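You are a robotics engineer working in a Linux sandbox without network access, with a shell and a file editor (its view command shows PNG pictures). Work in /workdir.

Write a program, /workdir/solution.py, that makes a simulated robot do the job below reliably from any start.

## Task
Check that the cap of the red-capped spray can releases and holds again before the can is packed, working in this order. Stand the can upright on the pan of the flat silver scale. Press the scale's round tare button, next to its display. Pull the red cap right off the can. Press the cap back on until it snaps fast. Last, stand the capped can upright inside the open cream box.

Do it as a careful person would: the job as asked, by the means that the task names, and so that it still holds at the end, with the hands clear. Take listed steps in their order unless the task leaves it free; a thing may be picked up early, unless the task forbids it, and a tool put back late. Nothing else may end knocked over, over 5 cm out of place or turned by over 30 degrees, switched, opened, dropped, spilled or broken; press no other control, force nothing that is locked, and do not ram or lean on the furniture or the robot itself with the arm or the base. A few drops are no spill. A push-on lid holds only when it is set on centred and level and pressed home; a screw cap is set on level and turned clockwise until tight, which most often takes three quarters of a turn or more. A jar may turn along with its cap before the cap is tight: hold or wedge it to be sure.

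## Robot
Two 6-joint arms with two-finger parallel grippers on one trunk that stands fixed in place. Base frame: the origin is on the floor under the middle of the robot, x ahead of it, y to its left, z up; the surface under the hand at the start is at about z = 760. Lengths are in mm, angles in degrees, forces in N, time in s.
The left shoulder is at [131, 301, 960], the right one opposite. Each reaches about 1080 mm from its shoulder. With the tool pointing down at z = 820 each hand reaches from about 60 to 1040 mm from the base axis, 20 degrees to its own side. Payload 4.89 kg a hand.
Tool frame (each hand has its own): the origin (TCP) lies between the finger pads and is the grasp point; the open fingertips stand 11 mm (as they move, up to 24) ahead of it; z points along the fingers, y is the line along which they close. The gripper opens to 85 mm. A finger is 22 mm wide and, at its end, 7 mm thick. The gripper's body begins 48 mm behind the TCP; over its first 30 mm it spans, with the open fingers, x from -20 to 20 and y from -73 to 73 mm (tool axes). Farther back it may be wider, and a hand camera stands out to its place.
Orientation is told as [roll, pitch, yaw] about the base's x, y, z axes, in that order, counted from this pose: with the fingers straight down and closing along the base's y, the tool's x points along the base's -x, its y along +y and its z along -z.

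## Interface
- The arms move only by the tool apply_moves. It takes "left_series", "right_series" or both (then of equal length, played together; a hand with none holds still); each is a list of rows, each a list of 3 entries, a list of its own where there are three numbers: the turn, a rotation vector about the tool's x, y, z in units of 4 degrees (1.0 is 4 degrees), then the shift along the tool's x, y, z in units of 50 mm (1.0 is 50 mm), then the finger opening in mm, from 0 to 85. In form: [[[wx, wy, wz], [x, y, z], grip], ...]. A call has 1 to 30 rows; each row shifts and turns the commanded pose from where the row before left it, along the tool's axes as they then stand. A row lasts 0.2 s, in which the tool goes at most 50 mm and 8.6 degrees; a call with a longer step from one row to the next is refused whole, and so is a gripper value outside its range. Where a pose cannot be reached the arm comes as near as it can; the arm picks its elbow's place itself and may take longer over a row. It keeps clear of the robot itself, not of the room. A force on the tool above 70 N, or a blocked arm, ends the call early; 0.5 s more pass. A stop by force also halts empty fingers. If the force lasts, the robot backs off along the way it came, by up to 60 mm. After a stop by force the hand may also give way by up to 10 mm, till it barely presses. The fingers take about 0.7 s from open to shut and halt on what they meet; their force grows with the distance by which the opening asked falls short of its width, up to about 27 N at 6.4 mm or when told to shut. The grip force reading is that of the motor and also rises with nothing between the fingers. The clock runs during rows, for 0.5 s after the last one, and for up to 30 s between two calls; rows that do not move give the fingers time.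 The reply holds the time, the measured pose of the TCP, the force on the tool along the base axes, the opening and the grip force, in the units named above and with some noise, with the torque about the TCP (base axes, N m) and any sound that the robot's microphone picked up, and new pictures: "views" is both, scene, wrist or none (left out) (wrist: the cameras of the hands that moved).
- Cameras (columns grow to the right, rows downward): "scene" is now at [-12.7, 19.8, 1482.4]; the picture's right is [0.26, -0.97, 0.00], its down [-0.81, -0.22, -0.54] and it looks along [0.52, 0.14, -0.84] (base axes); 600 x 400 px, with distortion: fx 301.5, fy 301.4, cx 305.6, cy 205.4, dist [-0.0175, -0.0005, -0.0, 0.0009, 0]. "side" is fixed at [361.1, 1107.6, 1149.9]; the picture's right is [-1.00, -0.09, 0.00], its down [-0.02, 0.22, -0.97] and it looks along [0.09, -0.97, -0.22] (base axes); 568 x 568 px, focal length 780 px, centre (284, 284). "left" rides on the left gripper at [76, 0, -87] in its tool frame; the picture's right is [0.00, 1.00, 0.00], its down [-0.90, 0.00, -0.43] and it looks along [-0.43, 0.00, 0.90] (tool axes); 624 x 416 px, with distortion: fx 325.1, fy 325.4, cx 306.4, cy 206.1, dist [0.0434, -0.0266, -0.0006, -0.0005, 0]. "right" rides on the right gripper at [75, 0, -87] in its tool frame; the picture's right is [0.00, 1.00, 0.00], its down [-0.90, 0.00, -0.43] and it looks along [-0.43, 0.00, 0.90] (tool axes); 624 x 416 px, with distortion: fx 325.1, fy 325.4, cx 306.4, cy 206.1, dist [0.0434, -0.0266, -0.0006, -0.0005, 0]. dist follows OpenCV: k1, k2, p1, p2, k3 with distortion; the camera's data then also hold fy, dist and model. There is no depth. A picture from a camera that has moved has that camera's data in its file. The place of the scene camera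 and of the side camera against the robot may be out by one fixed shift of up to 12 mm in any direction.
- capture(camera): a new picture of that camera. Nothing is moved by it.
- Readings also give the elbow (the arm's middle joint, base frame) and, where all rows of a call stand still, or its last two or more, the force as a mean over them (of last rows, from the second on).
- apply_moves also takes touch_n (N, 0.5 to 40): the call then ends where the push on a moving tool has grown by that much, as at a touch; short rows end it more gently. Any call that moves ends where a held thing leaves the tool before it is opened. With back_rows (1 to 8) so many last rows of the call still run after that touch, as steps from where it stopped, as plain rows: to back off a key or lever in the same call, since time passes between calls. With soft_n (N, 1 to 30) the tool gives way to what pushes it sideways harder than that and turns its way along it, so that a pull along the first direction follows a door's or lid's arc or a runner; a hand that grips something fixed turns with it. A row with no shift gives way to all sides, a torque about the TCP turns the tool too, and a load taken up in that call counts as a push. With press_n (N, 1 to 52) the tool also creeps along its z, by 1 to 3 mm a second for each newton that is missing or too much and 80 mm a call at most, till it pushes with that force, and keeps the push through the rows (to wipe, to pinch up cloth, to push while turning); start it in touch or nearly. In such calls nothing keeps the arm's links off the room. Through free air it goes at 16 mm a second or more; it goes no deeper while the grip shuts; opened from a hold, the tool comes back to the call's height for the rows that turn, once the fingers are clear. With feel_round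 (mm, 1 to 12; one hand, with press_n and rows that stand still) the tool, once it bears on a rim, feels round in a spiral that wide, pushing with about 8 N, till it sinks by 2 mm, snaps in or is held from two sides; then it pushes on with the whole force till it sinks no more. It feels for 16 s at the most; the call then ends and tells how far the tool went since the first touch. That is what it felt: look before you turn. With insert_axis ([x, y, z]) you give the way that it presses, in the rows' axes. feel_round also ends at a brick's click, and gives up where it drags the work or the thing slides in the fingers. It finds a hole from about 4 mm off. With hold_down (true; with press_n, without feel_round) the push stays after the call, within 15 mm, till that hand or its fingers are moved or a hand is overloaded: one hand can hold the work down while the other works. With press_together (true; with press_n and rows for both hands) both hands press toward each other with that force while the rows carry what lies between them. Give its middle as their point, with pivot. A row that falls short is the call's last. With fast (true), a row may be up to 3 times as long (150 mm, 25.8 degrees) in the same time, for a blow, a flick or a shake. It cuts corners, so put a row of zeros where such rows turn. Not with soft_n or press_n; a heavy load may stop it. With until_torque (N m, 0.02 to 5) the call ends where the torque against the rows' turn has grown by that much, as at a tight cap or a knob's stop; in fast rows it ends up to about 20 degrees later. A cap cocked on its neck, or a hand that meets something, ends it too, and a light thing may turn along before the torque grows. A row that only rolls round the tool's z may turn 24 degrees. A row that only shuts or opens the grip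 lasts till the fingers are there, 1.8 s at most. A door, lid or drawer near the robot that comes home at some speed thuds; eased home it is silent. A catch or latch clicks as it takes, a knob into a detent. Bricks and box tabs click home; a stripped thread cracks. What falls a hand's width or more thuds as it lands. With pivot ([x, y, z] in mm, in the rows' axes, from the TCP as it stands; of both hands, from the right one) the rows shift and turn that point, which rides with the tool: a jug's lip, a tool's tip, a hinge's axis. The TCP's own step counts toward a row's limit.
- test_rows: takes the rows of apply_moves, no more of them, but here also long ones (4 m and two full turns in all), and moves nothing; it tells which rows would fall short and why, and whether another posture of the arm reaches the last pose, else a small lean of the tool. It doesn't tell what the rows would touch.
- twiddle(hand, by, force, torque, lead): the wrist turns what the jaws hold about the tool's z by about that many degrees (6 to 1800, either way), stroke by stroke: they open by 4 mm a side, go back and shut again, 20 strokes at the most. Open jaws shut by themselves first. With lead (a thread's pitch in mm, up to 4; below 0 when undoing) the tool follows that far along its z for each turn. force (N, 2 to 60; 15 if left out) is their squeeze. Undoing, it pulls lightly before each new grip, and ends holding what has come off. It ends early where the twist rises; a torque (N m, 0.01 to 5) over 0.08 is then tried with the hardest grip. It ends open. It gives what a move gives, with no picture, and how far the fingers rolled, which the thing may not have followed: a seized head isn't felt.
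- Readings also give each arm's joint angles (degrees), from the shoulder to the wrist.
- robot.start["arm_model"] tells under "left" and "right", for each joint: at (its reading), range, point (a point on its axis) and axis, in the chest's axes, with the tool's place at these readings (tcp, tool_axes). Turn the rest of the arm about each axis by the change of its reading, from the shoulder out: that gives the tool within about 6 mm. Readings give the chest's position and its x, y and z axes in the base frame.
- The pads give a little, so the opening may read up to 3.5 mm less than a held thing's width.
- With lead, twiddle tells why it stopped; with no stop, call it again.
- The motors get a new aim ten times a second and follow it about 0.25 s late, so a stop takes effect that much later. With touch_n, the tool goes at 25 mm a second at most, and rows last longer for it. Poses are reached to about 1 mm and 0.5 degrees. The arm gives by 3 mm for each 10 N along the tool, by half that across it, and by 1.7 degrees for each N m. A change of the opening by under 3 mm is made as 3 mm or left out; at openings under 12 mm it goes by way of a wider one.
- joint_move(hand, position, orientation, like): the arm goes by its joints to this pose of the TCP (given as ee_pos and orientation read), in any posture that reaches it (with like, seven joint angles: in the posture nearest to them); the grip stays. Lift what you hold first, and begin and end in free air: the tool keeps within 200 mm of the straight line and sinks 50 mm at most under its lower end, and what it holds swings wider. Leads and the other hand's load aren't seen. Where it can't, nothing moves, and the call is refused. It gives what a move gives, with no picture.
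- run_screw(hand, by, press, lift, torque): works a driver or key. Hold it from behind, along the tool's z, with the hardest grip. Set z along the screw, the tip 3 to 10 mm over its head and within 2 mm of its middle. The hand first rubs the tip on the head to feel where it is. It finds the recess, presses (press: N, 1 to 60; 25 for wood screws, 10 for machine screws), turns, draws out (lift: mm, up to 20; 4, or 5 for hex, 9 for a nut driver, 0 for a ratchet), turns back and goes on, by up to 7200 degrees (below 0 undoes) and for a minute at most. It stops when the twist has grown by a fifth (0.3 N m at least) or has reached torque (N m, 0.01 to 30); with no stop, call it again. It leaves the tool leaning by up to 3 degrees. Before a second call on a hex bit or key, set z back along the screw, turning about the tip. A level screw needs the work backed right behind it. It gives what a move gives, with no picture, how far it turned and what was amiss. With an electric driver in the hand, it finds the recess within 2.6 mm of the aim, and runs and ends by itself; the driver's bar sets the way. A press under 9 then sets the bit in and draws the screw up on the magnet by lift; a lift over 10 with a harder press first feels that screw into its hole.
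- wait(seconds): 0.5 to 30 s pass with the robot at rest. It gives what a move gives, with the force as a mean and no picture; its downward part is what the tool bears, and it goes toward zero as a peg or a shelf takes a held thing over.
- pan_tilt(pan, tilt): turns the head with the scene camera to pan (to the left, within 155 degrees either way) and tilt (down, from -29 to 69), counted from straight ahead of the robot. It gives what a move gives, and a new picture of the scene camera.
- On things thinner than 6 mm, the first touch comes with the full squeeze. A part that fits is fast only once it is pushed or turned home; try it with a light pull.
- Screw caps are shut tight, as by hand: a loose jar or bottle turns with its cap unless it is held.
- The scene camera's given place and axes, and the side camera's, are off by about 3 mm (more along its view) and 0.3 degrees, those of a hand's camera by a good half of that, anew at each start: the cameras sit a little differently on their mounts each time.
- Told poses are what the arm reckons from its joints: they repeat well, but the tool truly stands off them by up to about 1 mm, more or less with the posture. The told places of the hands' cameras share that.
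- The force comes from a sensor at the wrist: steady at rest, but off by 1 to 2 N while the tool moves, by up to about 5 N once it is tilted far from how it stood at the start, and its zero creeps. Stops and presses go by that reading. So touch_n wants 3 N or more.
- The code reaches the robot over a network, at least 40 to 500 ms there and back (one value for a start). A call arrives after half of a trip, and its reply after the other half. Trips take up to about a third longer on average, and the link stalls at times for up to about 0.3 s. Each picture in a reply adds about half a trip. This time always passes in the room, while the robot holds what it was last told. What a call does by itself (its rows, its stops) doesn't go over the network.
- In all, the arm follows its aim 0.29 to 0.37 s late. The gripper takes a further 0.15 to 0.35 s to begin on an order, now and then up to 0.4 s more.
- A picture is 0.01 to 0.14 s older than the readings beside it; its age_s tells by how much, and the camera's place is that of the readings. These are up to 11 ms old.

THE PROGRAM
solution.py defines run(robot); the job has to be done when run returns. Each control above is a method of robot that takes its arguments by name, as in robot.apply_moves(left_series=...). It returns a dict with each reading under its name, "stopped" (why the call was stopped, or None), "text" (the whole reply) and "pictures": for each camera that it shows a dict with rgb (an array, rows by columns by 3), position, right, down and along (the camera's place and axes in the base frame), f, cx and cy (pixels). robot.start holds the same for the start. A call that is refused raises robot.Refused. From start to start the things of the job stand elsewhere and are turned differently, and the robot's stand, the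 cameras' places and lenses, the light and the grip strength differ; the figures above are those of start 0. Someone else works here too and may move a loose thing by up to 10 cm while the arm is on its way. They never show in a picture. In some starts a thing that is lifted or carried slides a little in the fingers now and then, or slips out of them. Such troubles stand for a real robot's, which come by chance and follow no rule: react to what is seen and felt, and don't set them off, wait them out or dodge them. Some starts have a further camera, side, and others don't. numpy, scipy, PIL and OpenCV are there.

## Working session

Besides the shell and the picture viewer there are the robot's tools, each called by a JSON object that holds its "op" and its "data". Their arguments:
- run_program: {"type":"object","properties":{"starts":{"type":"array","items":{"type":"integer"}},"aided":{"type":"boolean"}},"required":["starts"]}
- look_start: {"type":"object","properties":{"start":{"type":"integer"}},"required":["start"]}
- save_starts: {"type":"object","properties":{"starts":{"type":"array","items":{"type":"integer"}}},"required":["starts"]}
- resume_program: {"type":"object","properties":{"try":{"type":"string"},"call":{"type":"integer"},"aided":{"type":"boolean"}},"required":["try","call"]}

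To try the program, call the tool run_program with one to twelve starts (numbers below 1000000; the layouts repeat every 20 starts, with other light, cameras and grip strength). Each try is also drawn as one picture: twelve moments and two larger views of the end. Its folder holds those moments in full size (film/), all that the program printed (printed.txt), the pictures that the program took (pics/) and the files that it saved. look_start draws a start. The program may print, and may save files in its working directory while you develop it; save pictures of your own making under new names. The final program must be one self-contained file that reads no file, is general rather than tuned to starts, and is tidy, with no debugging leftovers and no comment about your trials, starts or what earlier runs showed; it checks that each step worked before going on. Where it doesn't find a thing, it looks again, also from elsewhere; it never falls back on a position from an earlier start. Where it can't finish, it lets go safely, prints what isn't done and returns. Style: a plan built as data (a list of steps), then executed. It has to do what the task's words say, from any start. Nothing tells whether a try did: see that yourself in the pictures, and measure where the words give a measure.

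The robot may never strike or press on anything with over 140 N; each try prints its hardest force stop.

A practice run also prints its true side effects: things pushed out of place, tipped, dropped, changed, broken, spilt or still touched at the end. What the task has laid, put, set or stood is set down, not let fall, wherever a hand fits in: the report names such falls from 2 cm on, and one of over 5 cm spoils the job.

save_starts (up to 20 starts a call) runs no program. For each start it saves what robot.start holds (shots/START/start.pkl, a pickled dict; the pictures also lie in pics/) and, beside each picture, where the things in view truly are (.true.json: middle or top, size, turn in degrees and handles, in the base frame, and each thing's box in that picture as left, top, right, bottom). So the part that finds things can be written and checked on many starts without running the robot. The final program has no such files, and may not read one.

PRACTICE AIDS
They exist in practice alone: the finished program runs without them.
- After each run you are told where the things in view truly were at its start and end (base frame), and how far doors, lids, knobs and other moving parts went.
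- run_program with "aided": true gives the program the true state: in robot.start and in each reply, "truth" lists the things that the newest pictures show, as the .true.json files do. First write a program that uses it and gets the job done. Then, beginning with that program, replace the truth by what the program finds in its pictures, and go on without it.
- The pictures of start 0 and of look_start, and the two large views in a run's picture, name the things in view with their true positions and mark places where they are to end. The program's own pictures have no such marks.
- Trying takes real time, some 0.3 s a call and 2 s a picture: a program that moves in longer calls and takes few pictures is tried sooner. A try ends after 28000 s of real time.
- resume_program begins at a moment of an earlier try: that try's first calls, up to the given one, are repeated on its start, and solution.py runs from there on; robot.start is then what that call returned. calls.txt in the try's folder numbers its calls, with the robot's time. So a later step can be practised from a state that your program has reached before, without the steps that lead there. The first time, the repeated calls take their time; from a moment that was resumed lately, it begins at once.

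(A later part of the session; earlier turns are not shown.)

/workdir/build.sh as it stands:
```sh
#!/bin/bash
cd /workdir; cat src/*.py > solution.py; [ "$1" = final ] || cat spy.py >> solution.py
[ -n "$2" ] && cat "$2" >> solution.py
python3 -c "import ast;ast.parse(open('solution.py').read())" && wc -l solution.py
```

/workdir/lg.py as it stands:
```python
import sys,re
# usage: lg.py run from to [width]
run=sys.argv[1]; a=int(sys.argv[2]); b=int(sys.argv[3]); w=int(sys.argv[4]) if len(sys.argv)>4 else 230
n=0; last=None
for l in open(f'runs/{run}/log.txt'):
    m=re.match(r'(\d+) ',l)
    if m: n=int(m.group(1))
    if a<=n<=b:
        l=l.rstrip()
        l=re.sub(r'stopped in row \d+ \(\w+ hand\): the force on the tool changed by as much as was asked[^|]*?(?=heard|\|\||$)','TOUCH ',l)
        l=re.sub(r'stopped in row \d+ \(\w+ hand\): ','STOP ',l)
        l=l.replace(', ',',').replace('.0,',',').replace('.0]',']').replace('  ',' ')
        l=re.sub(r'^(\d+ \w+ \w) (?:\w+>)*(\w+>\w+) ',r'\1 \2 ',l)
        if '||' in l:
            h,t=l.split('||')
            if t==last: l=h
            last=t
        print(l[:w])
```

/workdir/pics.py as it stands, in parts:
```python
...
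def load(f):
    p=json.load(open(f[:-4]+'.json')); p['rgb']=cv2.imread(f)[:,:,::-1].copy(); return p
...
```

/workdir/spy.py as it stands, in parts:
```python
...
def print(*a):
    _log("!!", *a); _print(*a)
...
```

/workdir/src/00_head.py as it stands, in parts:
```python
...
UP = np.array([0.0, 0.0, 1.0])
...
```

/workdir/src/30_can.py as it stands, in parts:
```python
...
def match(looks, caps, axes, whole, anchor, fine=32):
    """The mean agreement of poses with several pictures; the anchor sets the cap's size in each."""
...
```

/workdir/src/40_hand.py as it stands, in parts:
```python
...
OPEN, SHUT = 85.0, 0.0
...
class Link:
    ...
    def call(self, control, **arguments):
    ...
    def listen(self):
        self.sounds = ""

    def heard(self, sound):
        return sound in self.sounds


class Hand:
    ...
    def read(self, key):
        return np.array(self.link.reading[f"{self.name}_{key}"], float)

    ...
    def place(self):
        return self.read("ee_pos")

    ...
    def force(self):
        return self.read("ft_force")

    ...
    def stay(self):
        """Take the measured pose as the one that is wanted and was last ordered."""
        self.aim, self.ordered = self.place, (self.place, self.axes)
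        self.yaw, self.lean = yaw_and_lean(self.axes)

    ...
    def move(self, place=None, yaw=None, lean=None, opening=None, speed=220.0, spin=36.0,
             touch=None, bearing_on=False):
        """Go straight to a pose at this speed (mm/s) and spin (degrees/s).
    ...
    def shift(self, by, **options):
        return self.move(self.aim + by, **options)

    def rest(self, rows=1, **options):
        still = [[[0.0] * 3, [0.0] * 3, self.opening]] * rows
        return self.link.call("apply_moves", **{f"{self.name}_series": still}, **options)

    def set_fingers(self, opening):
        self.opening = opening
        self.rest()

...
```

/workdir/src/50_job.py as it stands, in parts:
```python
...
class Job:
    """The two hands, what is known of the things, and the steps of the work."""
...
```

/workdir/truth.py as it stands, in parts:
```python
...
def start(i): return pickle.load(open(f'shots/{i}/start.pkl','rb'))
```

```bash
cd /workdir && python3 lg.py 010_start12 12 48 230; echo ....; python3 lg.py 010_start12 74 100 230;  echo; grep -B8 -A3 "lost what" runs/008_start1/log.txt | cut -c1-330 | sed 's/, /,/g'
```

```text
12 appl l pick>descend t23 [416.8,-161,909.4] [-0.3,-0.2,-58.6] F [-0.2,0.3,0.8] g 85.3 0.3 || can [417,-163,841] 0 lid [417,-163,913] 0 box [469,-421] -41.0
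13 appl l picture>rest t24 [416.8,-161.1,909.7] [-0.3,-0.2,-58.6] F [0.1,0.2,0.7] g 85.3 0.1 
   = refine_can xy Can[417.2,-163,913] ax[0,0,1] [[0.86,0.58]]
14 appl l set_fingers>rest t26 [416.6,-161.2,909.9] [-0.2,-0.2,-58.6] F [-0.5,0.2,0.7] g 65.5 26.7 || can [417,-163,841] 0 lid [418,-163,913] 0 box [469,-421] -41.0
15 appl l picture>rest t28 [416.6,-161.2,909.9] [-0.2,-0.2,-58.6] F [-0.3,0.1,0.6] g 65.5 26.2 
   = refine_can Can[416.7,-161.4,914.1] ax[0,0,1] [[0.95,0]]
16 appl l stand_on_pan>pick t30 [417.4,-161,952.9] [0,0,-58.3] F [0.1,-0.2,-3.4] g 64.1 26.5 || can [413,-159,844] 2 lid [415,-157,916] 2 box [469,-421] -41.0
17 appl l picture>rest t31 [417.4,-161,952.8] [0,0,-58.3] F [0.2,-0.2,-3.4] g 64.1 25.4 
   = refine_can Can[415.9,-156.8,913.7] ax[0,-0,1] [[0.94,0]]
18 appl l check_grip>let_go t33 [417.5,-161.3,950.5] [0,0,-58.3] F [0.8,-0.2,-2.9] g 64.1 25.7 TOUCH || can [413,-159,842] 2 lid [415,-157,914] 2 box [469,-421] -41.0
19 appl l set_fingers>rest t34 [417.5,-161.3,950.6] [0,-0.1,-58.3] F [0.6,-0.2,-0.1] g 85.3 0.0 || can [410,-160,841] 0 lid [410,-160,913] 0 box [469,-421] -41.0
20 appl l let_go>withdraw t35 [417.3,-161,1029.9] [0,-0.1,-58.3] F [0.3,0.2,-0.5] g 85.3 0.0 
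!! stand the can on the scale's pan: the can has slid in the fingers
21 wait l regroup t38 [417.3,-161.1,1029.7] [0,0,-58.3] F [0,0.3,-0.3] g 85.3 0.0 
22 appl l look_at_scale>travel t40 [409.2,220.1,1030.3] [0.1,0.1,0.1] F [0,-0.3,0] g 85.3 0.0 
23 appl l picture>rest t41 [409.3,220.1,1030.3] [0.1,0.1,0.1] F [0.1,-0.4,0] g 85.3 0.1 
   = find_scale Flat(497.1,220,-0.0 s0.97)
24 appl l locate_can>travel t44 [431.5,-69.7,1080.4] [0.2,0.2,-58.4] F [0.1,0,-0.7] g 85.3 0.1 
25 appl l picture>rest t45 [431.6,-69.5,1080.3] [0.1,0.1,-58.3] F [0,-0.2,-0.8] g 85.3 0.0 
26 appl l locate_can>travel t47 [328.8,-131.3,1079.7] [-0.1,-0.1,-58.3] F [0.3,0.3,-0.1] g 85.3 0.1 
27 appl l picture>rest t48 [329.2,-131.1,1079.8] [-0.3,-0.1,-58.3] F [0.1,-0.3,0.1] g 85.3 0.1 
   = find_can Can[410.1,-158.9,910.2] ax[-0.01,0.01,1] [[0.94,0.69],[0.95,0.8]]
   = refine_can xy Can[410,-158.5,913] ax[0,0,1] [[0.93,0.67],[0.92,0.8]]
28 appl l pick>travel t51 [410,-158.9,1030.6] [0.1,0.2,-58.9] F [0,-0.3,0] g 85.3 0.0 
29 appl l pick>travel t52 [410.2,-158.2,984.7] [0,-0.3,-58.8] F [0.4,0.5,0.3] g 85.3 0.1 
30 appl l picture>rest t53 [409.7,-158.3,984.6] [0,-0.2,-58.8] F [0.6,0.3,0.2] g 85.3 0.0 
   = refine_can xy Can[409.8,-159.3,913] ax[0,0,1] [[0.95,0.55]]
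31 appl l pick>descend t57 [410.5,-158.2,910.6] [0,-0.2,-58.8] F [0.4,0,0.3] g 85.3 0.0 
32 appl l picture>rest t58 [410.5,-158.2,910.7] [0,-0.2,-58.8] F [0.4,0.1,0.2] g 85.3 0.1 
   = refine_can xy Can[410,-160,913] ax[0,0,1] [[0.87,0.58]]
33 appl l set_fingers>rest t60 [410,-158.5,910.9] [0,-0.2,-58.9] F [-0.4,-0.3,3.3] g 65.5 26.7 || can [410,-160,841] 0 lid [411,-159,913] 0 box [469,-421] -41.0
34 appl l picture>rest t61 [410,-158.5,910.9] [0,-0.2,-58.9] F [-0.5,-0.6,3.4] g 65.5 26.9 
   = refine_can Can[409.6,-157.9,915.8] ax[0,0,1] [[0.95,0]]
35 appl l stand_on_pan>pick t63 [410.3,-158,952.1] [-0.1,-0.1,-58.9] F [0.4,-0.3,-3.5] g 65.5 26.7 || can [410,-159,882] 1 lid [411,-159,954] 1 box [469,-421] -41.0
36 appl l picture>rest t64 [410.3,-158,952.1] [-0.1,-0.1,-58.9] F [0.6,-0.2,-3.5] g 65.5 27.0 || can [411,-159,882] 1 lid [411,-159,954] 1 box [469,-421] -41.0
   = refine_can Can[410,-157.3,957.5] ax[0,-0,1] [[0.96,0]]
37 appl l stand_on_pan>hold_at t70 [514.8,219.4,956.4] [0.4,-0.1,0.1] F [-0.2,-0.1,-3.5] g 65.5 26.3 || can [516,220,886] 0 lid [516,220,959] 0 box [469,-421] -41.0
38 appl l picture>rest t71 [515,219.4,956.4] [0.4,-0.1,0.1] F [-0.1,-0.1,-3.5] g 65.5 26.4 
   = refine_can Can[514.7,219.2,958.9] ax[0,-0.01,1] [[0.95,0]]
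39 appl l set_down>hold_at t73 [515.2,220.3,940.4] [0.2,-0.5,-0.4] F [0.3,0.6,-3.4] g 65.5 26.8 || can [517,220,871] 0 lid [517,221,943] 0 box [469,-421] -41.0
40 appl l set_down>hold_at t75 [515.4,220.4,929] [-0.2,-0.2,0.1] F [0.2,0,-2.7] g 65.5 26.3 TOUCH || can [517,220,859] 1 lid [517,221,931] 1 box [469,-421] -41.0
41 appl l picture>rest t76 [515.5,220.4,929] [-0.2,-0.2,0.1] F [0,0,-2.7] g 65.5 26.8 
   = refine_can Can[515.3,220.2,930.9] ax[-0,0,1] [[0.95,0]]
42 appl l set_fingers>rest t78 [515.5,220.4,929.1] [-0.2,-0.2,0.1] F [0.1,0,0.2] g 85.3 0.1 || can [517,219,859] 0 lid [517,219,931] 0 box [469,-421] -41.0
43 appl l set_down>withdraw t79 [515.4,220.3,1030.2] [-0.2,-0.3,0.1] F [0.2,-0.2,-0.6] g 85.3 0.0 
44 appl l locate_can>travel t81 [486.6,298.7,1079.7] [0,-0.1,-23.8] F [0.4,-0.2,0.1] g 85.3 0.0 
45 appl l picture>rest t82 [486.7,298.3,1079.7] [0.1,0,-23.7] F [0.4,-0.4,0] g 85.3 0.0 
46 appl l locate_can>travel t83 [437.7,188,1080.2] [0.3,0,-23.7] F [0.1,0.4,0.6] g 85.3 0.1 
47 appl l picture>rest t84 [437.9,188.4,1080.2] [0.1,0,-23.7] F [0,0.3,0.5] g 85.3 0.0 
   = find_can Can[516.3,219.4,928.3] ax[-0.01,0,1] [[0.95,0.72],[0.96,0.75]]
   = refine_can xy Can[516,219.6,931] ax[0,0,1] [[0.94,0.7],[0.93,0.76]]
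48 appl l press_tare>travel t88 [412.1,165,1030.2] [-0.2,0.5,0] F [0.6,0.2,0.5] g 0.0 22.6 
....
74 appl r pull_cap t140 [515.7,219.9,929.4] [-0.1,-0.4,54.5] F [0.8,-2.3,-4.9] g 65.2 26.3 || can [515,219,859] 0 lid [515,219,931] 0 box [469,-421] -41.0
75 appl r pull_cap t142 [515.7,220.3,935.2] [0.3,-0.5,54.5] F [-1,0,-0.4] g 65.2 26.3 heard: pop || can [515,219,859] 0 lid [515,219,937] 1 box [469,-421] -41.0
76 appl r pull_cap t144 [516.1,219.8,1003.5] [-0.2,-0.5,54.5] F [-0.3,-0.1,-0.3] g 65.2 26.2 || can [515,219,859] 0 lid [515,219,1006] 0 box [469,-421] -41.0
77 appl l picture>rest t145 [515.3,220.2,860.3] [0.1,84.9,75.1] F [-1.9,3.1,0.8] g 65.2 26.6 
78 appl r settle_cap>hold_at t147 [515.7,219.9,953.7] [-0.2,-0.5,54.5] F [-0.7,-0.4,0.2] g 65.2 26.7 || can [515,219,859] 0 lid [515,219,956] 0 box [469,-421] -41.0
79 appl r picture>rest t148 [515.7,219.9,954] [-0.2,-0.5,54.5] F [-0.6,-0.6,0.3] g 65.2 26.6 
   = refine_can Can[514.4,218.3,959.6] ax[-0,0,1] [[0.97,0]]
80 appl r settle_cap>hold_at t150 [516,219.7,942.4] [0.3,-0.5,55] F [-0.6,0.1,-0.2] g 65.2 26.4 || can [515,219,859] 0 lid [515,219,944] 1 box [469,-421] -41.0
81 appl r settle_cap>hold_at t153 [516,220.3,930] [-0.2,-0.5,54.5] F [-1.1,-0.8,1.1] g 65.2 25.4 TOUCH || can [515,219,859] 0 lid [515,219,932] 0 box [469,-421] -41.0
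82 appl r press_cap>settle_cap t154 [515.7,219.5,930] [0.1,-0.5,54.5] F [-0.5,0.1,2.4] g 65.2 27.3 || can [515,219,859] 0 lid [515,218,932] 0 box [469,-421] -41.0
83 appl r press_cap>settle_cap t156 [515.9,219.6,929.9] [0,-0.5,54.5] F [-1.3,-0.8,5.5] g 65.2 26.7 
84 appl r press_cap t157 [516.2,220,929.8] [0,-0.6,54.5] F [-1,-0.4,10.8] g 65.2 27.0 || can [515,219,859] 0 lid [516,219,932] 0 box [469,-421] -41.0
85 appl r press_cap t159 [516.1,220,929.7] [0.1,-0.7,54.5] F [-1.1,-0.2,16.6] g 65.2 27.0 || can [515,219,859] 0 lid [515,219,932] 0 box [469,-421] -41.0
86 appl r press_cap t160 [516.3,220.4,929.7] [0.1,-0.9,54.5] F [-2.2,-0.5,20.6] g 65.2 26.9 || can [515,219,859] 0 lid [515,219,932] 1 box [469,-421] -41.0
87 appl r press_cap t162 [516.1,220.4,925.4] [0.2,-0.8,54.3] F [-1.6,0,18.8] g 65.2 26.1 heard: snap || can [515,219,859] 0 lid [515,219,931] 0 box [469,-421] -41.0
88 appl r press_cap t163 [516.3,220.2,925.5] [0.2,-0.5,54.4] F [0.1,-0.9,-0.5] g 65.2 26.1 
89 appl r press_cap>cap_holds t165 [516.3,220.2,925.5] [0.3,-0.4,54.4] F [-0.7,-0.6,-1.6] g 65.2 26.5 
90 appl r press_cap>cap_holds t166 [516.3,220.2,925.5] [0.3,-0.4,54.5] F [0.6,0.5,-4.8] g 65.2 26.2 
91 appl r set_fingers>rest t168 [516.2,220.1,925.4] [0.4,-0.4,54.4] F [-0.3,0,0.3] g 85.3 0.0 
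92 appl r press_cap>withdraw t170 [515.4,221.1,1030.7] [-0.1,-0.4,54.5] F [-0.9,-0.1,-0.3] g 85.3 0.1 
93 appl l set_fingers>rest t171 [515.3,220.2,860.3] [-0.3,85,74.7] F [-2.3,2.8,0.5] g 85.3 0.0 
94 appl l press_cap>withdraw t173 [549.3,345,871.4] [-0.3,85,74.7] F [-2.6,2.3,0.9] g 85.3 0.1 
95 appl l press_cap>withdraw t175 [549.9,344.3,1030.8] [-0.5,84.8,74.5] F [-2.8,2.8,0.3] g 85.3 0.0 
96 appl l park>travel t179 [430.5,550,1149.9] [-0.1,0,0] F [0.1,0.1,0] g 85.3 0.0 
97 appl r look_at_box>travel t183 [378.5,-413.6,1195.9] [-0.1,-0.4,1.5] F [-0.6,0.1,-0.7] g 85.3 0.1 
98 appl r picture>rest t184 [378.2,-413.5,1195.9] [0,-0.4,1.5] F [-0.7,0.2,-0.4] g 85.3 0.1 
   = find_box Flat(469,-419.6,138.8 s0.88)
99 appl r locate_can>travel t189 [432.6,206.6,1081.3] [-0.1,0.1,54.7] F [-1.1,-0.2,-0.1] g 85.3 0.1 
100 appl r picture>rest t191 [433.3,207.5,1080.1] [-0.1,0.1,54.7] F [-0.8,-0.3,-0.2] g 85.3 0.1 

     = refine_can xy Can[520.2,318.4,931.0] ax[0.0,0.0,1.0] [[0.91,0.71]]
94 appl r pack>pick>take>set_fingers>rest t222 [519.4,317.6,928.9] [0.0,-8.9,58.3] F [-0.6,-0.5,3.5] g 65.2 25.5  || can [521.0,320.0,859.0] 0 lid [521.0,320.0,931.0] 0 box [552.0,-168.0] 6.0
95 appl r pack>pick>take>picture>rest t223 [519.4,317.6,928.9] [0.1,-8.9,58.3] F [0.0,-0.2,3.9] g 65.2 25.4  || can [521.0,320.0,859.0] 0 lid [521.0,320.0,931.0] 0 box [552.0,-168.0] 6.0
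     = refine_can  Can[519.8,316.0,932.1] ax[0.0,-0.0,1.0] [[0.97,0.0]]
96 appl r pack>pick t225 [519.4,317.8,952.0] [-0.3,-8.9,58.0] F [-1.0,-0.2,-3.2] g 65.2 25.1  || can [522.0,321.0,882.0] 0 lid [521.0,321.0,954.0] 0 box [552.0,-168.0] 6.0
97 appl r pack>pick>check_grip>check_load>picture>rest t226 [519.5,317.7,951.6] [-0.3,-8.9,58.0] F [-0.7,-0.2,-3.7] g 65.2 25.5  || can [522.0,321.0,882.0] 0 lid [521.0,321.0,954.0] 0 box [552.0,-168.0] 6.0
     = refine_can  Can[519.7,316.2,956.2] ax[-0.0,0.0,1.0] [[0.97,0.0]]
98 appl r pack>hold_at t230 [531.1,119.7,961.5] [0.4,-9.6,58.1] F [-1.3,-1.2,5.2] g 0.0 18.5 stopped in row 12 (right hand): the held thing left the tool; the commanded pose is now the measured one || can [542.0,163.0,847.0] 19 lid [553.0,143.0,915.0] 19 box [552.0,-168.0] 6.0
!! stand the can in the box: the right hand lost what it held
99 appl r regroup>withdraw t231 [530.8,121.5,1027.2] [0.1,-9.2,58.1] F [-0.4,-0.2,0.3] g 0.0 20.0  || can [527.0,188.0,841.0] 0 lid [527.0,188.0,913.0] 0 box [552.0,-168.0] 6.0
100 wait r regroup t234 [530.9,121.6,1026.9] [0.1,-9.2,58.1] F [-0.9,-0.4,0.3] g 0.0 20.0  || can [527.0,188.0,841.0] 0 lid [527.0,188.0,913.0] 0 box [552.0,-168.0] 6.0
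101 appl r pack>look_at_box>travel t236 [463.5,-213.3,1196.3] [0.2,-0.4,27.4] F [-1.2,0.4,0.1] g 84.8 0.1  || can [527.0,188.0,841.0] 0 lid [527.0,188.0,913.0] 0 box [552.0,-168.0] 6.0
```

```bash
cd /workdir && python3 lg.py 010_start17 92 120 230
```

```text
92 appl r picture>rest t214 [513.8,271.3,927.9] [-0.1,-4.6,56.6] F [0.4,-0.1,-0.2] g 85.2 0.1 || can [513,270,859] 0 lid [513,270,931] 0 box [578,-434] -95.0
   = refine_can xy Can[513.6,271.1,931] ax[0,0,1] [[0.79,0.52]]
93 appl r set_fingers>rest t217 [513.8,271.3,928.1] [0,-4.6,56.6] F [0.5,0,-0.5] g 65.5 31.6 || can [513,269,859] 0 lid [513,269,931] 0 box [578,-434] -95.0
94 appl r picture>rest t218 [513.8,271.3,928.1] [0,-4.6,56.6] F [0.3,-0.2,-0.2] g 65.5 31.7 
   = refine_can Can[513,270,929.9] ax[0,-0,1] [[0.93,0]]
95 appl r pack>pick t220 [513.9,271.2,952.7] [0,-4.6,56.6] F [0.2,-0.2,-3.1] g 65.5 31.1 || can [513,270,883] 0 lid [513,270,955] 0 box [578,-434] -95.0
96 appl r picture>rest t222 [513.9,271.2,952.7] [0,-4.6,56.6] F [0.1,-0.4,-3.1] g 65.5 31.4 || can [513,270,883] 0 lid [513,269,955] 0 box [578,-434] -95.0
   = refine_can Can[513.1,270.1,954.9] ax[0,-0,1] [[0.96,0]]
97 appl r pack>hold_at t229 [557.2,-181.2,952.6] [-0.1,-4.6,56.6] F [-0.6,0.1,-3.4] g 65.5 31.8 || can [556,-183,883] 0 lid [556,-183,956] 0 box [578,-434] -95.0
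98 appl r picture>rest t230 [557.2,-181,952.5] [-0.1,-4.6,56.6] F [-0.6,0.1,-3.4] g 65.5 31.4 || can [556,-183,883] 0 lid [556,-183,955] 0 box [578,-434] -95.0
   = refine_can Can[556.2,-182.5,955.1] ax[-0,0,1] [[0.97,0]]
99 appl r pack>hold_at t234 [556.6,-181.2,1117.8] [-0.1,-4.6,57.1] F [0.1,-0.7,-3.5] g 65.5 32.0 || can [556,-183,1048] 0 lid [556,-183,1120] 0 box [578,-434] -95.0
100 appl r pack>hold_at t238 [578.6,-431.9,1116.9] [0,-4.4,-5.2] F [0.5,-0.9,-3.2] g 65.5 31.2 || can [577,-432,1048] 0 lid [577,-432,1120] 0 box [578,-434] -95.0
101 appl r picture>rest t240 [579,-432.1,1116.6] [0,-4.3,-5.2] F [0.4,-0.3,-3.7] g 65.5 31.5 || can [577,-432,1047] 0 lid [577,-432,1119] 0 box [578,-434] -95.0
   = refine_can Can[579.1,-432,1117.7] ax[0.01,-0,1] [[0.97,0]]
   = find_box Flat(567.6,-436.6,84.8 s0.38)
102 appl r pack>hold_at t243 [567.8,-435.7,1071] [0.1,-4.8,-5.3] F [1,-0.2,-3] g 65.5 31.4 || can [566,-436,1002] 0 lid [566,-436,1074] 0 box [578,-434] -95.0
103 appl r pack>hold_at t246 [567.9,-437.2,948.8] [0.1,-4.8,-5.2] F [0.2,0.2,-2.6] g 65.5 31.6 || can [566,-437,879] 0 lid [566,-437,951] 0 box [578,-434] -95.0
104 appl r set_down>hold_at t248 [567.6,-436.4,925.2] [0,-4.3,-5.3] F [0.2,0.1,-3.1] g 65.5 31.8 || can [565,-436,856] 0 lid [566,-437,928] 0 box [578,-434] -95.0
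105 appl r set_down>hold_at t250 [568.2,-436.7,913.8] [0,-4.3,-5.3] F [0.1,-0.2,-2.5] g 65.5 31.7 TOUCH || can [566,-437,844] 0 lid [566,-437,917] 0 box [578,-434] -95.0
106 appl r picture>rest t252 [568.2,-436.7,913.8] [0,-4.3,-5.3] F [0.3,-0.2,-3] g 65.5 31.8 
   = refine_can Can[568.2,-436.7,915.4] ax[0.01,-0,1] [[0.96,0]]
107 appl r set_fingers>rest t254 [568.1,-436.7,913.8] [0.1,-4.8,-5.3] F [0.3,0.4,0] g 85.2 0.0 || can [566,-437,844] 0 lid [566,-437,916] 0 box [578,-434] -95.0
108 appl r set_down>withdraw t256 [568.2,-436.5,1029.9] [0,-4.3,-5.3] F [-0.4,0.1,-0.5] g 85.2 0.0 
109 appl r locate_can>travel t258 [505.5,-374.6,1080.6] [-0.2,0.2,-1.8] F [0.4,-0.1,0.4] g 85.2 0.1 
110 appl r picture>rest t259 [505.6,-374.6,1080.3] [-0.1,0.4,-1.8] F [0.4,-0.3,0.4] g 85.2 0.0 
111 appl r locate_can>travel t261 [501.1,-494.6,1079.9] [0,-0.2,-1.8] F [0.2,-0.5,0.1] g 85.2 0.0 
112 appl r picture>rest t262 [501.1,-494.4,1079.9] [-0.2,-0.1,-1.8] F [0.3,-0.5,0.1] g 85.2 0.0 
   = find_can Can[569,-436.7,911.8] ax[-0.01,0,1] [[0.96,0.61],[0.96,0.43]]
   = refine_can xy Can[568.2,-436.4,916] ax[0,0,1] [[0.91,0.55],[0.94,0.43]]
113 appl r look_at_box>travel t266 [475.7,-433.7,1196.8] [0,0,-1.8] F [-0.2,-0.2,0] g 85.2 0.0 
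114 appl r picture>rest t268 [475.9,-433.4,1197.5] [0.1,0.1,-1.8] F [0,0.2,-0.8] g 85.2 0.0 
   = find_box Flat(579.4,-431.3,84.7 s0.78)
115 appl r park>travel t270 [429.5,-550.7,1149.6] [0.2,-0.1,0] F [-0.3,-0.8,0.3] g 85.2 0.0 
!! Done: the capped can stands in the box.
```

```bash
cd /workdir && cat > ev.py <<'E'
import sys,re,glob,numpy as np
# summary of runs: troubles, can/box moved while no hand held it, slides in the fingers
for d in sorted(sum([glob.glob(f'runs/{a}*') for a in sys.argv[1:]],[])):
    try: L=open(d+'/log.txt').read().splitlines()
    except FileNotFoundError: continue
    out=[]; last=None; rel={}; first=None; boxes=set(); picked=False
    for l in L:
        if l.startswith('!!') and 'Done' not in l: out.append(f'[{n}] '+l[3:])
        m=re.match(r'(\d+) \w+ (\w) (\S+) t\S+ (\[.*?\]) (\[.*?\]) F (\[.*?\]) g (\S+) (\S+)',l)
        if not m: continue
        n=int(m.group(1)); h=m.group(2); g=float(m.group(7)); p=np.array(eval(m.group(4)))
        t=re.search(r'\|\| can (\[.*?\]) (\S+) lid (\[.*?\]) (\S+) box (\[.*?\]) (\S+)',l)
        if not t: continue
        can,lid=np.array(eval(t.group(1))),np.array(eval(t.group(3))); boxes.add(t.group(5))
        if first is None: first=can
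        if not picked and np.linalg.norm(can-first)>6: out.append(f'[{n}] can moved {first}->{can}'); first=can
        if 45<g<70:
            picked=True
            r=np.linalg.norm(lid-p)
            if h in rel and abs(r-rel[h][0])>3 and not (h=='l' and 'pull' in m.group(3)) and 'press_cap' not in m.group(3): out.append(f'[{n}] {h} slid {r-rel[h][0]:.0f} in {m.group(3)}')
            if h in rel and abs(g-rel[h][1])>1.5: out.append(f'[{n}] {h} gap {rel[h][1]}->{g}')
            rel[h]=(r,g)
        else: rel.pop(h,None)
    print(d[5:], 'calls',n, 'OK' if any('Done' in l for l in L if l.startswith('!!')) else 'FAIL', 'boxes',boxes-{'[0]'} if len(boxes-{'[0]'})>1 else '', '; '.join(out)[:600])
E
python3 ev.py 006 007 008 009 010
```

```text
006_start1 calls 171 OK boxes  [86] press the cap back on: the cap does not hold
006_start5 calls 113 FAIL boxes  [23] stand the can on the scale's pan: the can did not come to rest where it should; [35] stand the can on the scale's pan: the can does not stand on the pan; [47] stand the can on the scale's pan: the can is not where it was seen; [60] stand the can on the scale's pan: the can is not where it was seen; [73] stand the can on the scale's pan: the can is not where it was seen; [86] stand the can on the scale's pan: the can is not where it was seen; [99] stand the can on the scale's pan: the can is not where it was seen; [112] stand the can on the scale's pan: the can is not where it was seen; [1
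006_start7 calls 114 OK boxes  
006_start8 calls 114 OK boxes  
007_start5 calls 109 OK boxes  [19] l slid -5 in stand_on_pan>hold_at
008_start1 calls 134 OK boxes  [98] stand the can in the box: the right hand lost what it held
009_start10 calls 109 OK boxes  
009_start11 calls 112 OK boxes  
009_start12 calls 88 FAIL boxes  [58] r gap 65.2->59.8; [58] pull the cap off: the right hand lost what it held; [63] pull the cap off: the can is not where it was seen; [68] pull the cap off: the can is not where it was seen; [73] pull the cap off: the can is not where it was seen; [78] pull the cap off: the can is not where it was seen; [83] pull the cap off: the can is not where it was seen; [85] l slid 3 in let_go; [88] Not done: pull the cap off; press the cap back on; stand the can in the box
009_start13 calls 111 OK boxes  
009_start6 calls 109 OK boxes  
009_start9 calls 112 OK boxes  
010_start12 calls 134 OK boxes  [16] l slid 33 in stand_on_pan>pick; [20] stand the can on the scale's pan: the can has slid in the fingers
010_start14 calls 109 OK boxes  
010_start15 calls 116 OK boxes  
010_start16 calls 110 OK boxes  
010_start17 calls 115 OK boxes  
010_start18 calls 110 OK boxes  
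010_start19 calls 111 OK boxes  
```

```bash
cd /workdir && cat kin.py; python3 - <<'E'
import pickle,numpy as np
s=pickle.load(open('shots/0/start.pkl','rb'))
for h in ('left','right'):
    for k,v in s['arm_model'][h].items(): print(h,k,np.round(v,2).tolist())
E
grep -rl "test_rows" runs/*/calls.txt
```

```text
import numpy as np
from scipy.spatial.transform import Rotation as Rot
from scipy.optimize import least_squares
R0=np.diag([-1.,1,-1])
def fk(m,q,chest=(0,0,960)):
    R=np.eye(3); t=np.zeros(3); pts=[]
    for a,p,ax,qq in zip(m['at'],m['point'],m['axis'],q):
        p=np.array(p); pts.append(R@p+t+chest)
        Rj=Rot.from_rotvec(np.array(ax)*np.radians(qq-a)).as_matrix()
        t=R@(p-Rj@p)+t; R=R@Rj
    return R@np.array(m['tcp'])+t+chest, R@np.array(m['tool_axes']).T, np.array(pts)
def ik(m,p,R,q0):
    idx=[0,1,3,4,5,6]
    def full(x):
        q=np.zeros(7); q[idx]=x; return q
    def f(x):
        pp,RR,_=fk(m,full(x))
        return np.r_[pp-p,300*Rot.from_matrix(RR@R.T).as_rotvec()]
    r=least_squares(f,np.array(q0)[idx])
    return full(r.x),np.linalg.norm(r.fun)
def tool(az,lean):
    """tool leaning by lean degrees from straight down toward azimuth az; camera (x) on the side it leans to (up)"""
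    return Rot.from_euler('z',az,degrees=True).as_matrix()@Rot.from_euler('y',-lean,degrees=True).as_matrix()@np.diag([1.,-1,-1])
def path(m,p0,R0_,p1,R1,q,n=12):
    rv=Rot.from_matrix(R1@R0_.T).as_rotvec()
    for k in range(1,n+1):
        s=k/n
        q,e=ik(m,p0+(p1-p0)*s,Rot.from_rotvec(rv*s).as_matrix()@R0_,q)
    return q,e
left at [-30.73, 2.64, 0.0, 91.63, 94.21, 90.01, -30.75]
left range [[-170.0, 170.0], [-95.0, 112.0], [0.0, 0.0], [2.0, 164.0], [-66.0, 273.0], [-170.0, 170.0], [-175.0, 175.0]]
left point [[60.0, 420.0, 0.0], [130.5, 301.4, 0.0], [130.5, 301.4, 0.0], [80.4, 424.0, 424.5], [416.5, 623.7, 395.3], [481.3, 514.6, 395.3], [567.2, 565.6, 295.2]]
left axis [[0.0, 0.0, -1.0], [-0.51, 0.86, 0.0], [0.0, 0.0, 0.0], [-0.51, 0.86, 0.0], [0.51, -0.86, 0.0], [0.86, 0.51, -0.0], [0.0, 0.0, 1.0]]Traceback (most recent call last):
  File "<stdin>", line 4, in <module>
    return _wrapfunc(a, 'round', decimals=decimals, out=out)
    return _wrapit(obj, method, *args, **kwds)
    result = getattr(arr, method)(*args, **kwds)
numpy._core._exceptions._UFuncOutputCastingError: Cannot cast ufunc 'multiply' output from dtype('float64') to dtype('bool') with casting rule 'same_kind'
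```

```bash
cd /workdir && cat > forces.py <<'E'
import sys,re,glob,numpy as np
for d in sorted(sum([glob.glob(f'runs/{a}*') for a in sys.argv[1:]],[])):
    try: L=open(d+'/log.txt').read().splitlines()
    except FileNotFoundError: continue
    pull=[];push=[];grip=0
    for l in L:
        m=re.match(r'(\d+) \w+ (\w) (\S+) t\S+ (\[.*?\]) (\[.*?\]) F (\[.*?\]) g (\S+) (\S+)',l)
        if not m or m.group(2)!='r': continue
        f=eval(m.group(6))[2]
        if m.group(3).endswith('pull_cap') and 'P' not in pull: pull.append('P' if 'pop' in l else round(-f)); grip=m.group(8)
        if m.group(3).endswith('press_cap') and 'S' not in push: push.append('S' if 'snap' in l else round(f))
    print(d[5:],grip,pull,push)
E
python3 forces.py 003 006 007 008 009 010
```

```text
006_start1 25.3 [6, 'P'] [7, 12, 16, 15, 16, 22, 26, 'S']
006_start5 0 [] []
006_start7 40.6 [6, 'P'] [8, 13, 'S']
006_start8 23.0 [5, 'P'] [13, 'S']
007_start5 32.5 ['P'] [11, 'S']
008_start1 25.4 [4, 9, 'P'] [12, 17, 'S']
009_start10 43.5 [8, 14, 'P'] [10, 'S']
009_start11 39.4 [8, 'P'] [8, 16, 'S']
009_start12 26.7 [6, 14, 'P'] []
009_start13 31.8 [7, 'P'] [9, 14, 'S']
009_start6 39.3 [7, 'P'] [10, 'S']
009_start9 28.7 [4, 13, 'P'] [12, 17, 'S']
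010_start12 26.3 [5, 'P'] [11, 17, 21, 'S']
010_start14 25.5 [9, 'P'] [7, 12, 'S']
010_start15 32.5 [4, 'P'] [9, 11, 19, 22, 23, 27, 31, 36, 40, 'S']
010_start16 20.7 [8, 'P'] [10, 'S']
010_start17 31.4 [8, 'P'] [10, 17, 17, 20, 23, 28, 33, 'S']
010_start18 36.6 [6, 'P'] [10, 15, 'S']
010_start19 23.6 ['P'] [12, 'S']
```

```bash
cd /workdir && python3 lg.py 010_start15 45 80 200 | grep -v "^   =" ; python3 lg.py 010_start17 56 78 200| grep -v "^   ="
```

```text
45 appl l pull_cap>hold_body t87 [517.7,267.1,860.1] [1.1,84.9,76] F [-2.2,-1.5,-0.3] g 85.2 0.1 || can [517,268,859] 0 lid [517,268,931] 0 box [524,-363] -124.0
46 appl l set_fingers>rest t89 [517.7,266.8,860] [0.5,84.9,75.7] F [-1.5,-1.3,0.1] g 65.7 32.8 || can [518,268,859] 0 lid [518,268,931] 0 box [524,-363] -124.0
47 appl l picture>rest t90 [517.7,266.8,860] [0.6,84.9,75.8] F [-1.6,-1,0] g 65.7 32.6 
48 appl r hold_cap>travel t95 [518,266.6,1029.5] [0,-4.3,56.1] F [0.3,-0.8,0.5] g 85.2 0.1 
49 appl r hold_cap>travel t96 [518,266.6,1003.8] [-0.1,-4.8,56.5] F [0.2,-0.3,0.4] g 85.2 0.1 
50 appl r picture>rest t97 [518.1,266.5,1004] [-0.2,-4.8,56.5] F [0.2,-0.5,0.4] g 85.2 0.2 
51 appl r hold_cap>descend t101 [517.2,266.3,927.6] [0.2,-4.5,56.4] F [0.3,-0.2,0.6] g 85.2 0.0 
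52 appl r hold_cap>rest t102 [517.2,266.3,927.6] [0.2,-4.5,56.4] F [0.6,-0.4,0.5] g 85.2 0.1 
53 appl r set_fingers>rest t104 [517.1,266.2,927.9] [0.2,-4.5,56.4] F [-0.1,-0.7,3.6] g 66.0 32.8 
54 appl r picture>rest t105 [517.1,266.2,927.9] [0.2,-4.5,56.4] F [0.2,-0.1,3] g 66.0 32.9 
55 appl r pull_cap t107 [517.1,266.3,928.7] [0.2,-4.4,56.4] F [-0.6,-2.2,-4] g 66.0 32.3 
56 appl r pull_cap t108 [517.2,266.3,934.1] [0.2,-4.5,56.4] F [0.2,-0.2,-0.4] g 66.0 32.5 heard: pop || can [518,268,859] 0 lid [518,268,937] 0 box [524,-363] -124.0
57 appl r pull_cap t111 [517.1,266.4,1003.3] [0.2,-4.5,56.4] F [0.4,-0.4,-0.2] g 66.0 32.6 || can [518,268,859] 0 lid [518,268,1006] 0 box [524,-363] -124.0
58 appl l picture>rest t112 [517.7,266.8,860] [0.6,84.9,75.8] F [-1.6,-1.4,0.4] g 65.7 32.5 
59 appl r settle_cap>hold_at t114 [517.1,265.8,953] [-0.2,-4.7,56] F [0.2,0,0.3] g 65.7 32.0 || can [518,268,859] 0 lid [518,267,956] 1 box [524,-363] -124.0
60 appl r picture>rest t115 [517.1,265.8,953.3] [-0.2,-4.7,56] F [0.2,0,0.4] g 65.7 31.8 
61 appl r settle_cap>hold_at t116 [517.3,266.2,942] [0.2,-4.5,56.4] F [0.4,-0.3,0.4] g 65.7 31.8 || can [518,268,859] 0 lid [518,267,945] 1 box [524,-363] -124.0
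62 appl r settle_cap>hold_at t120 [517.1,266.5,929.2] [-0.2,-4.4,56.5] F [0.3,-0.6,1.5] g 65.7 31.8 TOUCH || can [518,268,859] 0 lid [518,268,932] 1 box [524,-363] -124.0
63 appl r press_cap>settle_cap t121 [517.2,266.3,929] [-0.2,-4.6,56.5] F [0.8,0.4,4] g 65.7 31.9 || can [518,268,859] 0 lid [518,267,932] 1 box [524,-363] -124.0
64 appl r press_cap t123 [517.4,266.5,928.8] [-0.1,-4.7,56.5] F [-0.9,-1.5,9.2] g 65.7 31.8 || can [518,268,859] 0 lid [518,268,932] 0 box [524,-363] -124.0
65 appl r press_cap t124 [517.5,266.3,928.7] [-0.1,-4.9,56.5] F [0.9,1.9,10.9] g 65.7 31.8 || can [518,268,859] 0 lid [518,267,932] 0 box [524,-363] -124.0
66 appl r press_cap t126 [517.7,266.9,928.6] [-0.1,-4.9,56.5] F [-2.1,0.8,19] g 65.7 32.2 || can [518,268,859] 0 lid [518,268,932] 0 box [524,-363] -124.0
67 appl r press_cap t127 [517.5,267.1,928] [-0.3,-5,56.5] F [-0.6,0.9,21.6] g 65.7 32.2 
68 appl r press_cap t129 [517.7,267,925] [0,-4.9,56.2] F [-2.7,-0.8,23] g 65.7 31.9 
69 appl r press_cap t130 [517.7,267.2,924.9] [0,-4.9,56.2] F [-1.8,-0.4,26.7] g 65.7 32.1 
70 appl r press_cap t132 [517.7,267.5,924.2] [0.4,-4.9,56.3] F [-2.5,-1.2,30.8] g 65.7 32.2 || can [518,268,859] 0 lid [518,268,931] 0 box [524,-363] -124.0
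71 appl r press_cap t133 [517.7,267.5,924.1] [0.5,-5,56.3] F [-3.5,-2.4,35.7] g 65.7 31.8 
72 appl r press_cap t135 [517.8,267.5,923.4] [1,-5,56.2] F [-2.1,-3.5,39.9] g 65.7 32.3 || can [518,269,859] 0 lid [519,268,931] 0 box [524,-363] -124.0
73 appl r press_cap t136 [517.9,267.9,919.4] [0.4,-5.6,56] F [-5.2,0.5,39.8] g 66.3 32.8 heard: snap || can [518,268,859] 0 lid [519,269,930] 0 box [524,-363] -124.0
74 appl r press_cap t138 [518,267.5,919.8] [0.1,-4.8,56.1] F [-0.6,0.3,1.5] g 66.0 32.3 || can [518,268,859] 0 lid [519,268,930] 0 box [524,-363] -124.0
75 appl r press_cap>cap_holds t139 [517.7,267.6,919.9] [-0.1,-4.5,56.1] F [1.4,-0.3,-0.9] g 66.0 33.4 || can [518,268,859] 0 lid [519,269,931] 0 box [524,-363] -124.0
76 appl r press_cap>cap_holds t141 [517.8,267.6,920.1] [-0.2,-4.4,56.2] F [2,1.1,-3.6] g 65.7 32.4 || can [518,268,859] 0 lid [519,269,930] 0 box [524,-363] -124.0
77 appl r set_fingers>rest t142 [517.8,267.6,920.1] [-0.2,-4.3,56.2] F [0.5,-0.1,0] g 85.2 0.0 || can [518,268,859] 0 lid [519,268,930] 0 box [524,-363] -124.0
78 appl r press_cap>withdraw t144 [518.7,267.3,1030.7] [0.1,-4.4,56.6] F [0.9,-0.2,-0.4] g 85.2 0.1 || can [518,268,859] 0 lid [518,268,930] 0 box [524,-363] -124.0
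79 appl l set_fingers>rest t145 [517.7,266.6,860.1] [0.8,84.8,76] F [-1.9,-1.9,0.2] g 85.2 0.2 
80 appl l press_cap>withdraw t147 [550.5,392.6,870] [0.2,85,75.2] F [-2,-2.1,0] g 85.2 0.0 
56 appl r pull_cap t133 [514.3,272.3,935] [-0.2,-4.8,56.9] F [0,-0.2,-0.1] g 66.0 31.4 heard: pop || can [513,270,859] 0 lid [513,270,937] 0 box [578,-434] -95.0
57 appl r pull_cap t136 [514.2,271.7,1003.7] [-0.2,-4.7,56.9] F [0.2,0.4,-1.1] g 66.0 31.7 || can [513,270,859] 0 lid [513,269,1006] 0 box [578,-434] -95.0
58 appl l picture>rest t137 [513.8,272.7,859.7] [3.6,85.1,78.6] F [-0.6,4.2,-1.1] g 65.5 31.8 
59 appl r settle_cap>hold_at t140 [514.1,272.4,953] [0.3,-4.8,56.5] F [0.2,-0.4,-0.7] g 66.0 31.9 || can [513,270,859] 0 lid [513,270,956] 0 box [578,-434] -95.0
60 appl r picture>rest t141 [514.1,272.5,953.1] [0.3,-4.8,56.5] F [0.3,-0.5,-0.9] g 66.0 31.0 
61 appl r settle_cap>hold_at t143 [515,272.5,942.7] [-0.1,-5,56.5] F [0.6,-0.2,0] g 66.0 31.8 || can [513,270,859] 0 lid [514,270,945] 0 box [578,-434] -95.0
62 appl r settle_cap>hold_at t147 [514.9,272.4,929.6] [0.1,-4.8,56.9] F [-0.4,0.3,0.3] g 66.0 31.5 TOUCH || can [513,270,859] 0 lid [514,270,932] 0 box [578,-434] -95.0
63 appl r press_cap>settle_cap t148 [514.8,272.4,929.5] [0,-4.8,56.9] F [-0.2,0.6,2.1] g 66.0 31.6 
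64 appl r press_cap>settle_cap t150 [514,272.6,929.5] [0,-4.9,56.9] F [1.3,0.9,5.5] g 66.0 31.9 || can [513,270,859] 0 lid [513,270,932] 0 box [578,-434] -95.0
65 appl r press_cap t152 [514,272.9,929.4] [0,-4.9,56.9] F [1,0.7,9.9] g 66.0 31.2 
66 appl r press_cap t154 [514.3,273,929.4] [0,-5,56.9] F [-0.6,-1.3,16.9] g 66.0 31.7 
67 appl r press_cap t156 [514.6,273.2,926.3] [0.1,-5.1,56.9] F [-0.7,0.7,16.8] g 66.0 32.1 
68 appl r press_cap t158 [514.2,273.4,925.2] [0,-5.2,56.9] F [-0.1,-1.3,19.9] g 65.5 31.4 
69 appl r press_cap t160 [514.1,273.5,924.8] [-0.2,-5.3,56.9] F [-1.8,0.2,22.6] g 65.5 32.2 || can [513,270,859] 0 lid [513,271,932] 0 box [578,-434] -95.0
70 appl r press_cap t162 [514.4,273.3,924.2] [-0.2,-5.3,56.9] F [-2.6,-1.4,28] g 65.5 32.2 
71 appl r press_cap t164 [514.6,273.3,923.9] [0.1,-5.2,56.9] F [-3.5,-4.4,32.8] g 66.0 31.7 
72 appl r press_cap t166 [514.5,273.4,920] [0.5,-5.3,57] F [-3.6,-6,30.5] g 66.5 31.2 heard: snap || can [513,270,859] 0 lid [513,270,931] 0 box [578,-434] -95.0
73 appl r press_cap t168 [514.5,273.4,920.3] [0.3,-4.7,57] F [-1.5,-2.4,2.9] g 66.5 31.4 || can [513,270,859] 0 lid [513,271,931] 0 box [578,-434] -95.0
74 appl r press_cap>cap_holds t170 [514.6,273.3,920.3] [0.3,-4.6,57] F [-0.1,-1.6,0.7] g 66.5 31.5 
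75 appl r press_cap>cap_holds t172 [514.6,273.4,920.4] [0.3,-4.6,57] F [0.1,-0.5,-2.5] g 66.5 31.1 || can [513,270,859] 0 lid [513,271,931] 1 box [578,-434] -95.0
76 appl r set_fingers>rest t174 [514.5,273.6,920.9] [-0.2,-4.9,57] F [-0.2,0.7,0.5] g 85.2 0.2 || can [513,270,859] 0 lid [513,270,931] 0 box [578,-434] -95.0
77 appl r press_cap>withdraw t176 [514.7,273.7,1030.7] [0.3,-4.6,57] F [-0.6,0,0.6] g 85.2 0.1 
78 appl l set_fingers>rest t178 [513.8,272.6,859.9] [2.7,84.9,77.7] F [-0.4,3.6,-1.4] g 85.2 0.0 
```

```bash
cd /workdir && python3 lg.py 009_start10 52 58 200 | grep -v "^   ="; sed -n 52,57p runs/009_start10/calls.txt; mkdir -p x; cat > x/pull.py <<'E'

def _run(robot):
    job = Job(robot); h = job.right; L = job.link
    job.left.opening = h.opening = SHUT
    h.rest(2); h.idle_force = np.zeros(3)
    z0 = h.place.copy()
    def press():
        h.stay(); h.opening = SHUT; h.rest(2)
        L.listen()
        for _ in range(30):
            h.shift(-1.5 * UP, bearing_on=True)
            if L.heard("snap") or h.force[2] > 45: break
        print("snap at", h.force, h.place, L.sounds)
        h.move(h.place, bearing_on=True); h.set_fingers(OPEN); h.move(z0, 54.5, 0.0); h.set_fingers(SHUT); h.stay()
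    def pull(limit=40):
        L.listen(); seq = []
        for _ in range(30):
            h.shift(0.7 * UP, bearing_on=True); seq.append((round(-h.force[2], 1), round(h.place[2] - z0[2], 1)))
            if L.heard("pop") or -h.force[2] > limit or h.place[2] > z0[2] + 12: break
        print("pull", seq, L.sounds, h.read("grasp_force"))
        return L.heard("pop")
    pull(); press()
    for axis in (0, 1, 2):
        if pull(7): press(); continue
        seq = []
        for k in range(10):
            w = [0., 0., 0.]; w[axis] = 0.25 if axis < 2 else 1.0
            r = L.call("apply_moves", right_series=[[w, [0, 0, 0], 0]] + [[[0, 0, 0], [0, 0, 0], 0]] * 2)
            seq.append((h.force.tolist(), h.read("wrist_torque").tolist(), float(h.read("finger_gap"))))
            if L.heard("pop"): break
        print("rock", axis, L.sounds, seq)
        h.stay(); h.move(h.place, 54.5, 0.0, bearing_on=True)
        if L.heard("pop"): press()
        else: h.set_fingers(OPEN); h.move(z0, 54.5, 0.0); h.set_fingers(SHUT); h.stay()
    h.set_fingers(OPEN); h.set_fingers(63.0); h.rest(3)
    pull()
E
./build.sh dev x/pull.py
```

```text
52 appl r hold_cap>rest t123 [518,223.1,927.9] [0.1,-1.1,54.6] F [-0.3,0.3,-0.3] g 85.1 0.0 || can [517,221,859] 0 lid [517,221,931] 0 box [563,-287] 162.0
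53 appl r set_fingers>rest t125 [517.7,223.3,928.2] [0.2,-1.1,54.6] F [-0.5,0.6,-0.5] g 66.0 43.2 
54 appl r picture>rest t127 [517.8,223.2,928.2] [0.2,-1.1,54.6] F [-0.7,0.7,-0.3] g 66.0 43.6 
55 appl r pull_cap t129 [518,223.2,929.1] [0.2,-1.1,54.6] F [0.2,0.8,-7.5] g 66.0 42.9 || can [517,221,859] 0 lid [517,221,932] 0 box [563,-287] 162.0
56 appl r pull_cap t130 [517.8,223.3,930.4] [0.2,-1.1,54.6] F [0.3,0.7,-13.6] g 66.0 43.1 || can [518,221,861] 0 lid [518,221,933] 0 box [563,-287] 162.0
57 appl r pull_cap t132 [518.4,223.5,937.7] [-0.1,-0.9,54.6] F [0.5,0.4,-1] g 66.0 43.5 heard: pop || can [517,221,859] 0 lid [518,222,940] 0 box [563,-287] 162.0
58 appl r pull_cap t135 [517.7,223.1,1003.5] [-0.1,-0.9,54.6] F [0.5,0.6,-1.1] g 66.0 43.4 || can [517,221,859] 0 lid [517,221,1006] 0 box [563,-287] 162.0
52 123.0 s apply_moves
53 125.3 s apply_moves
54 126.6 s apply_moves
55 128.6 s apply_moves
56 130.3 s apply_moves
57 132.0 s apply_moves
1277 solution.py
```

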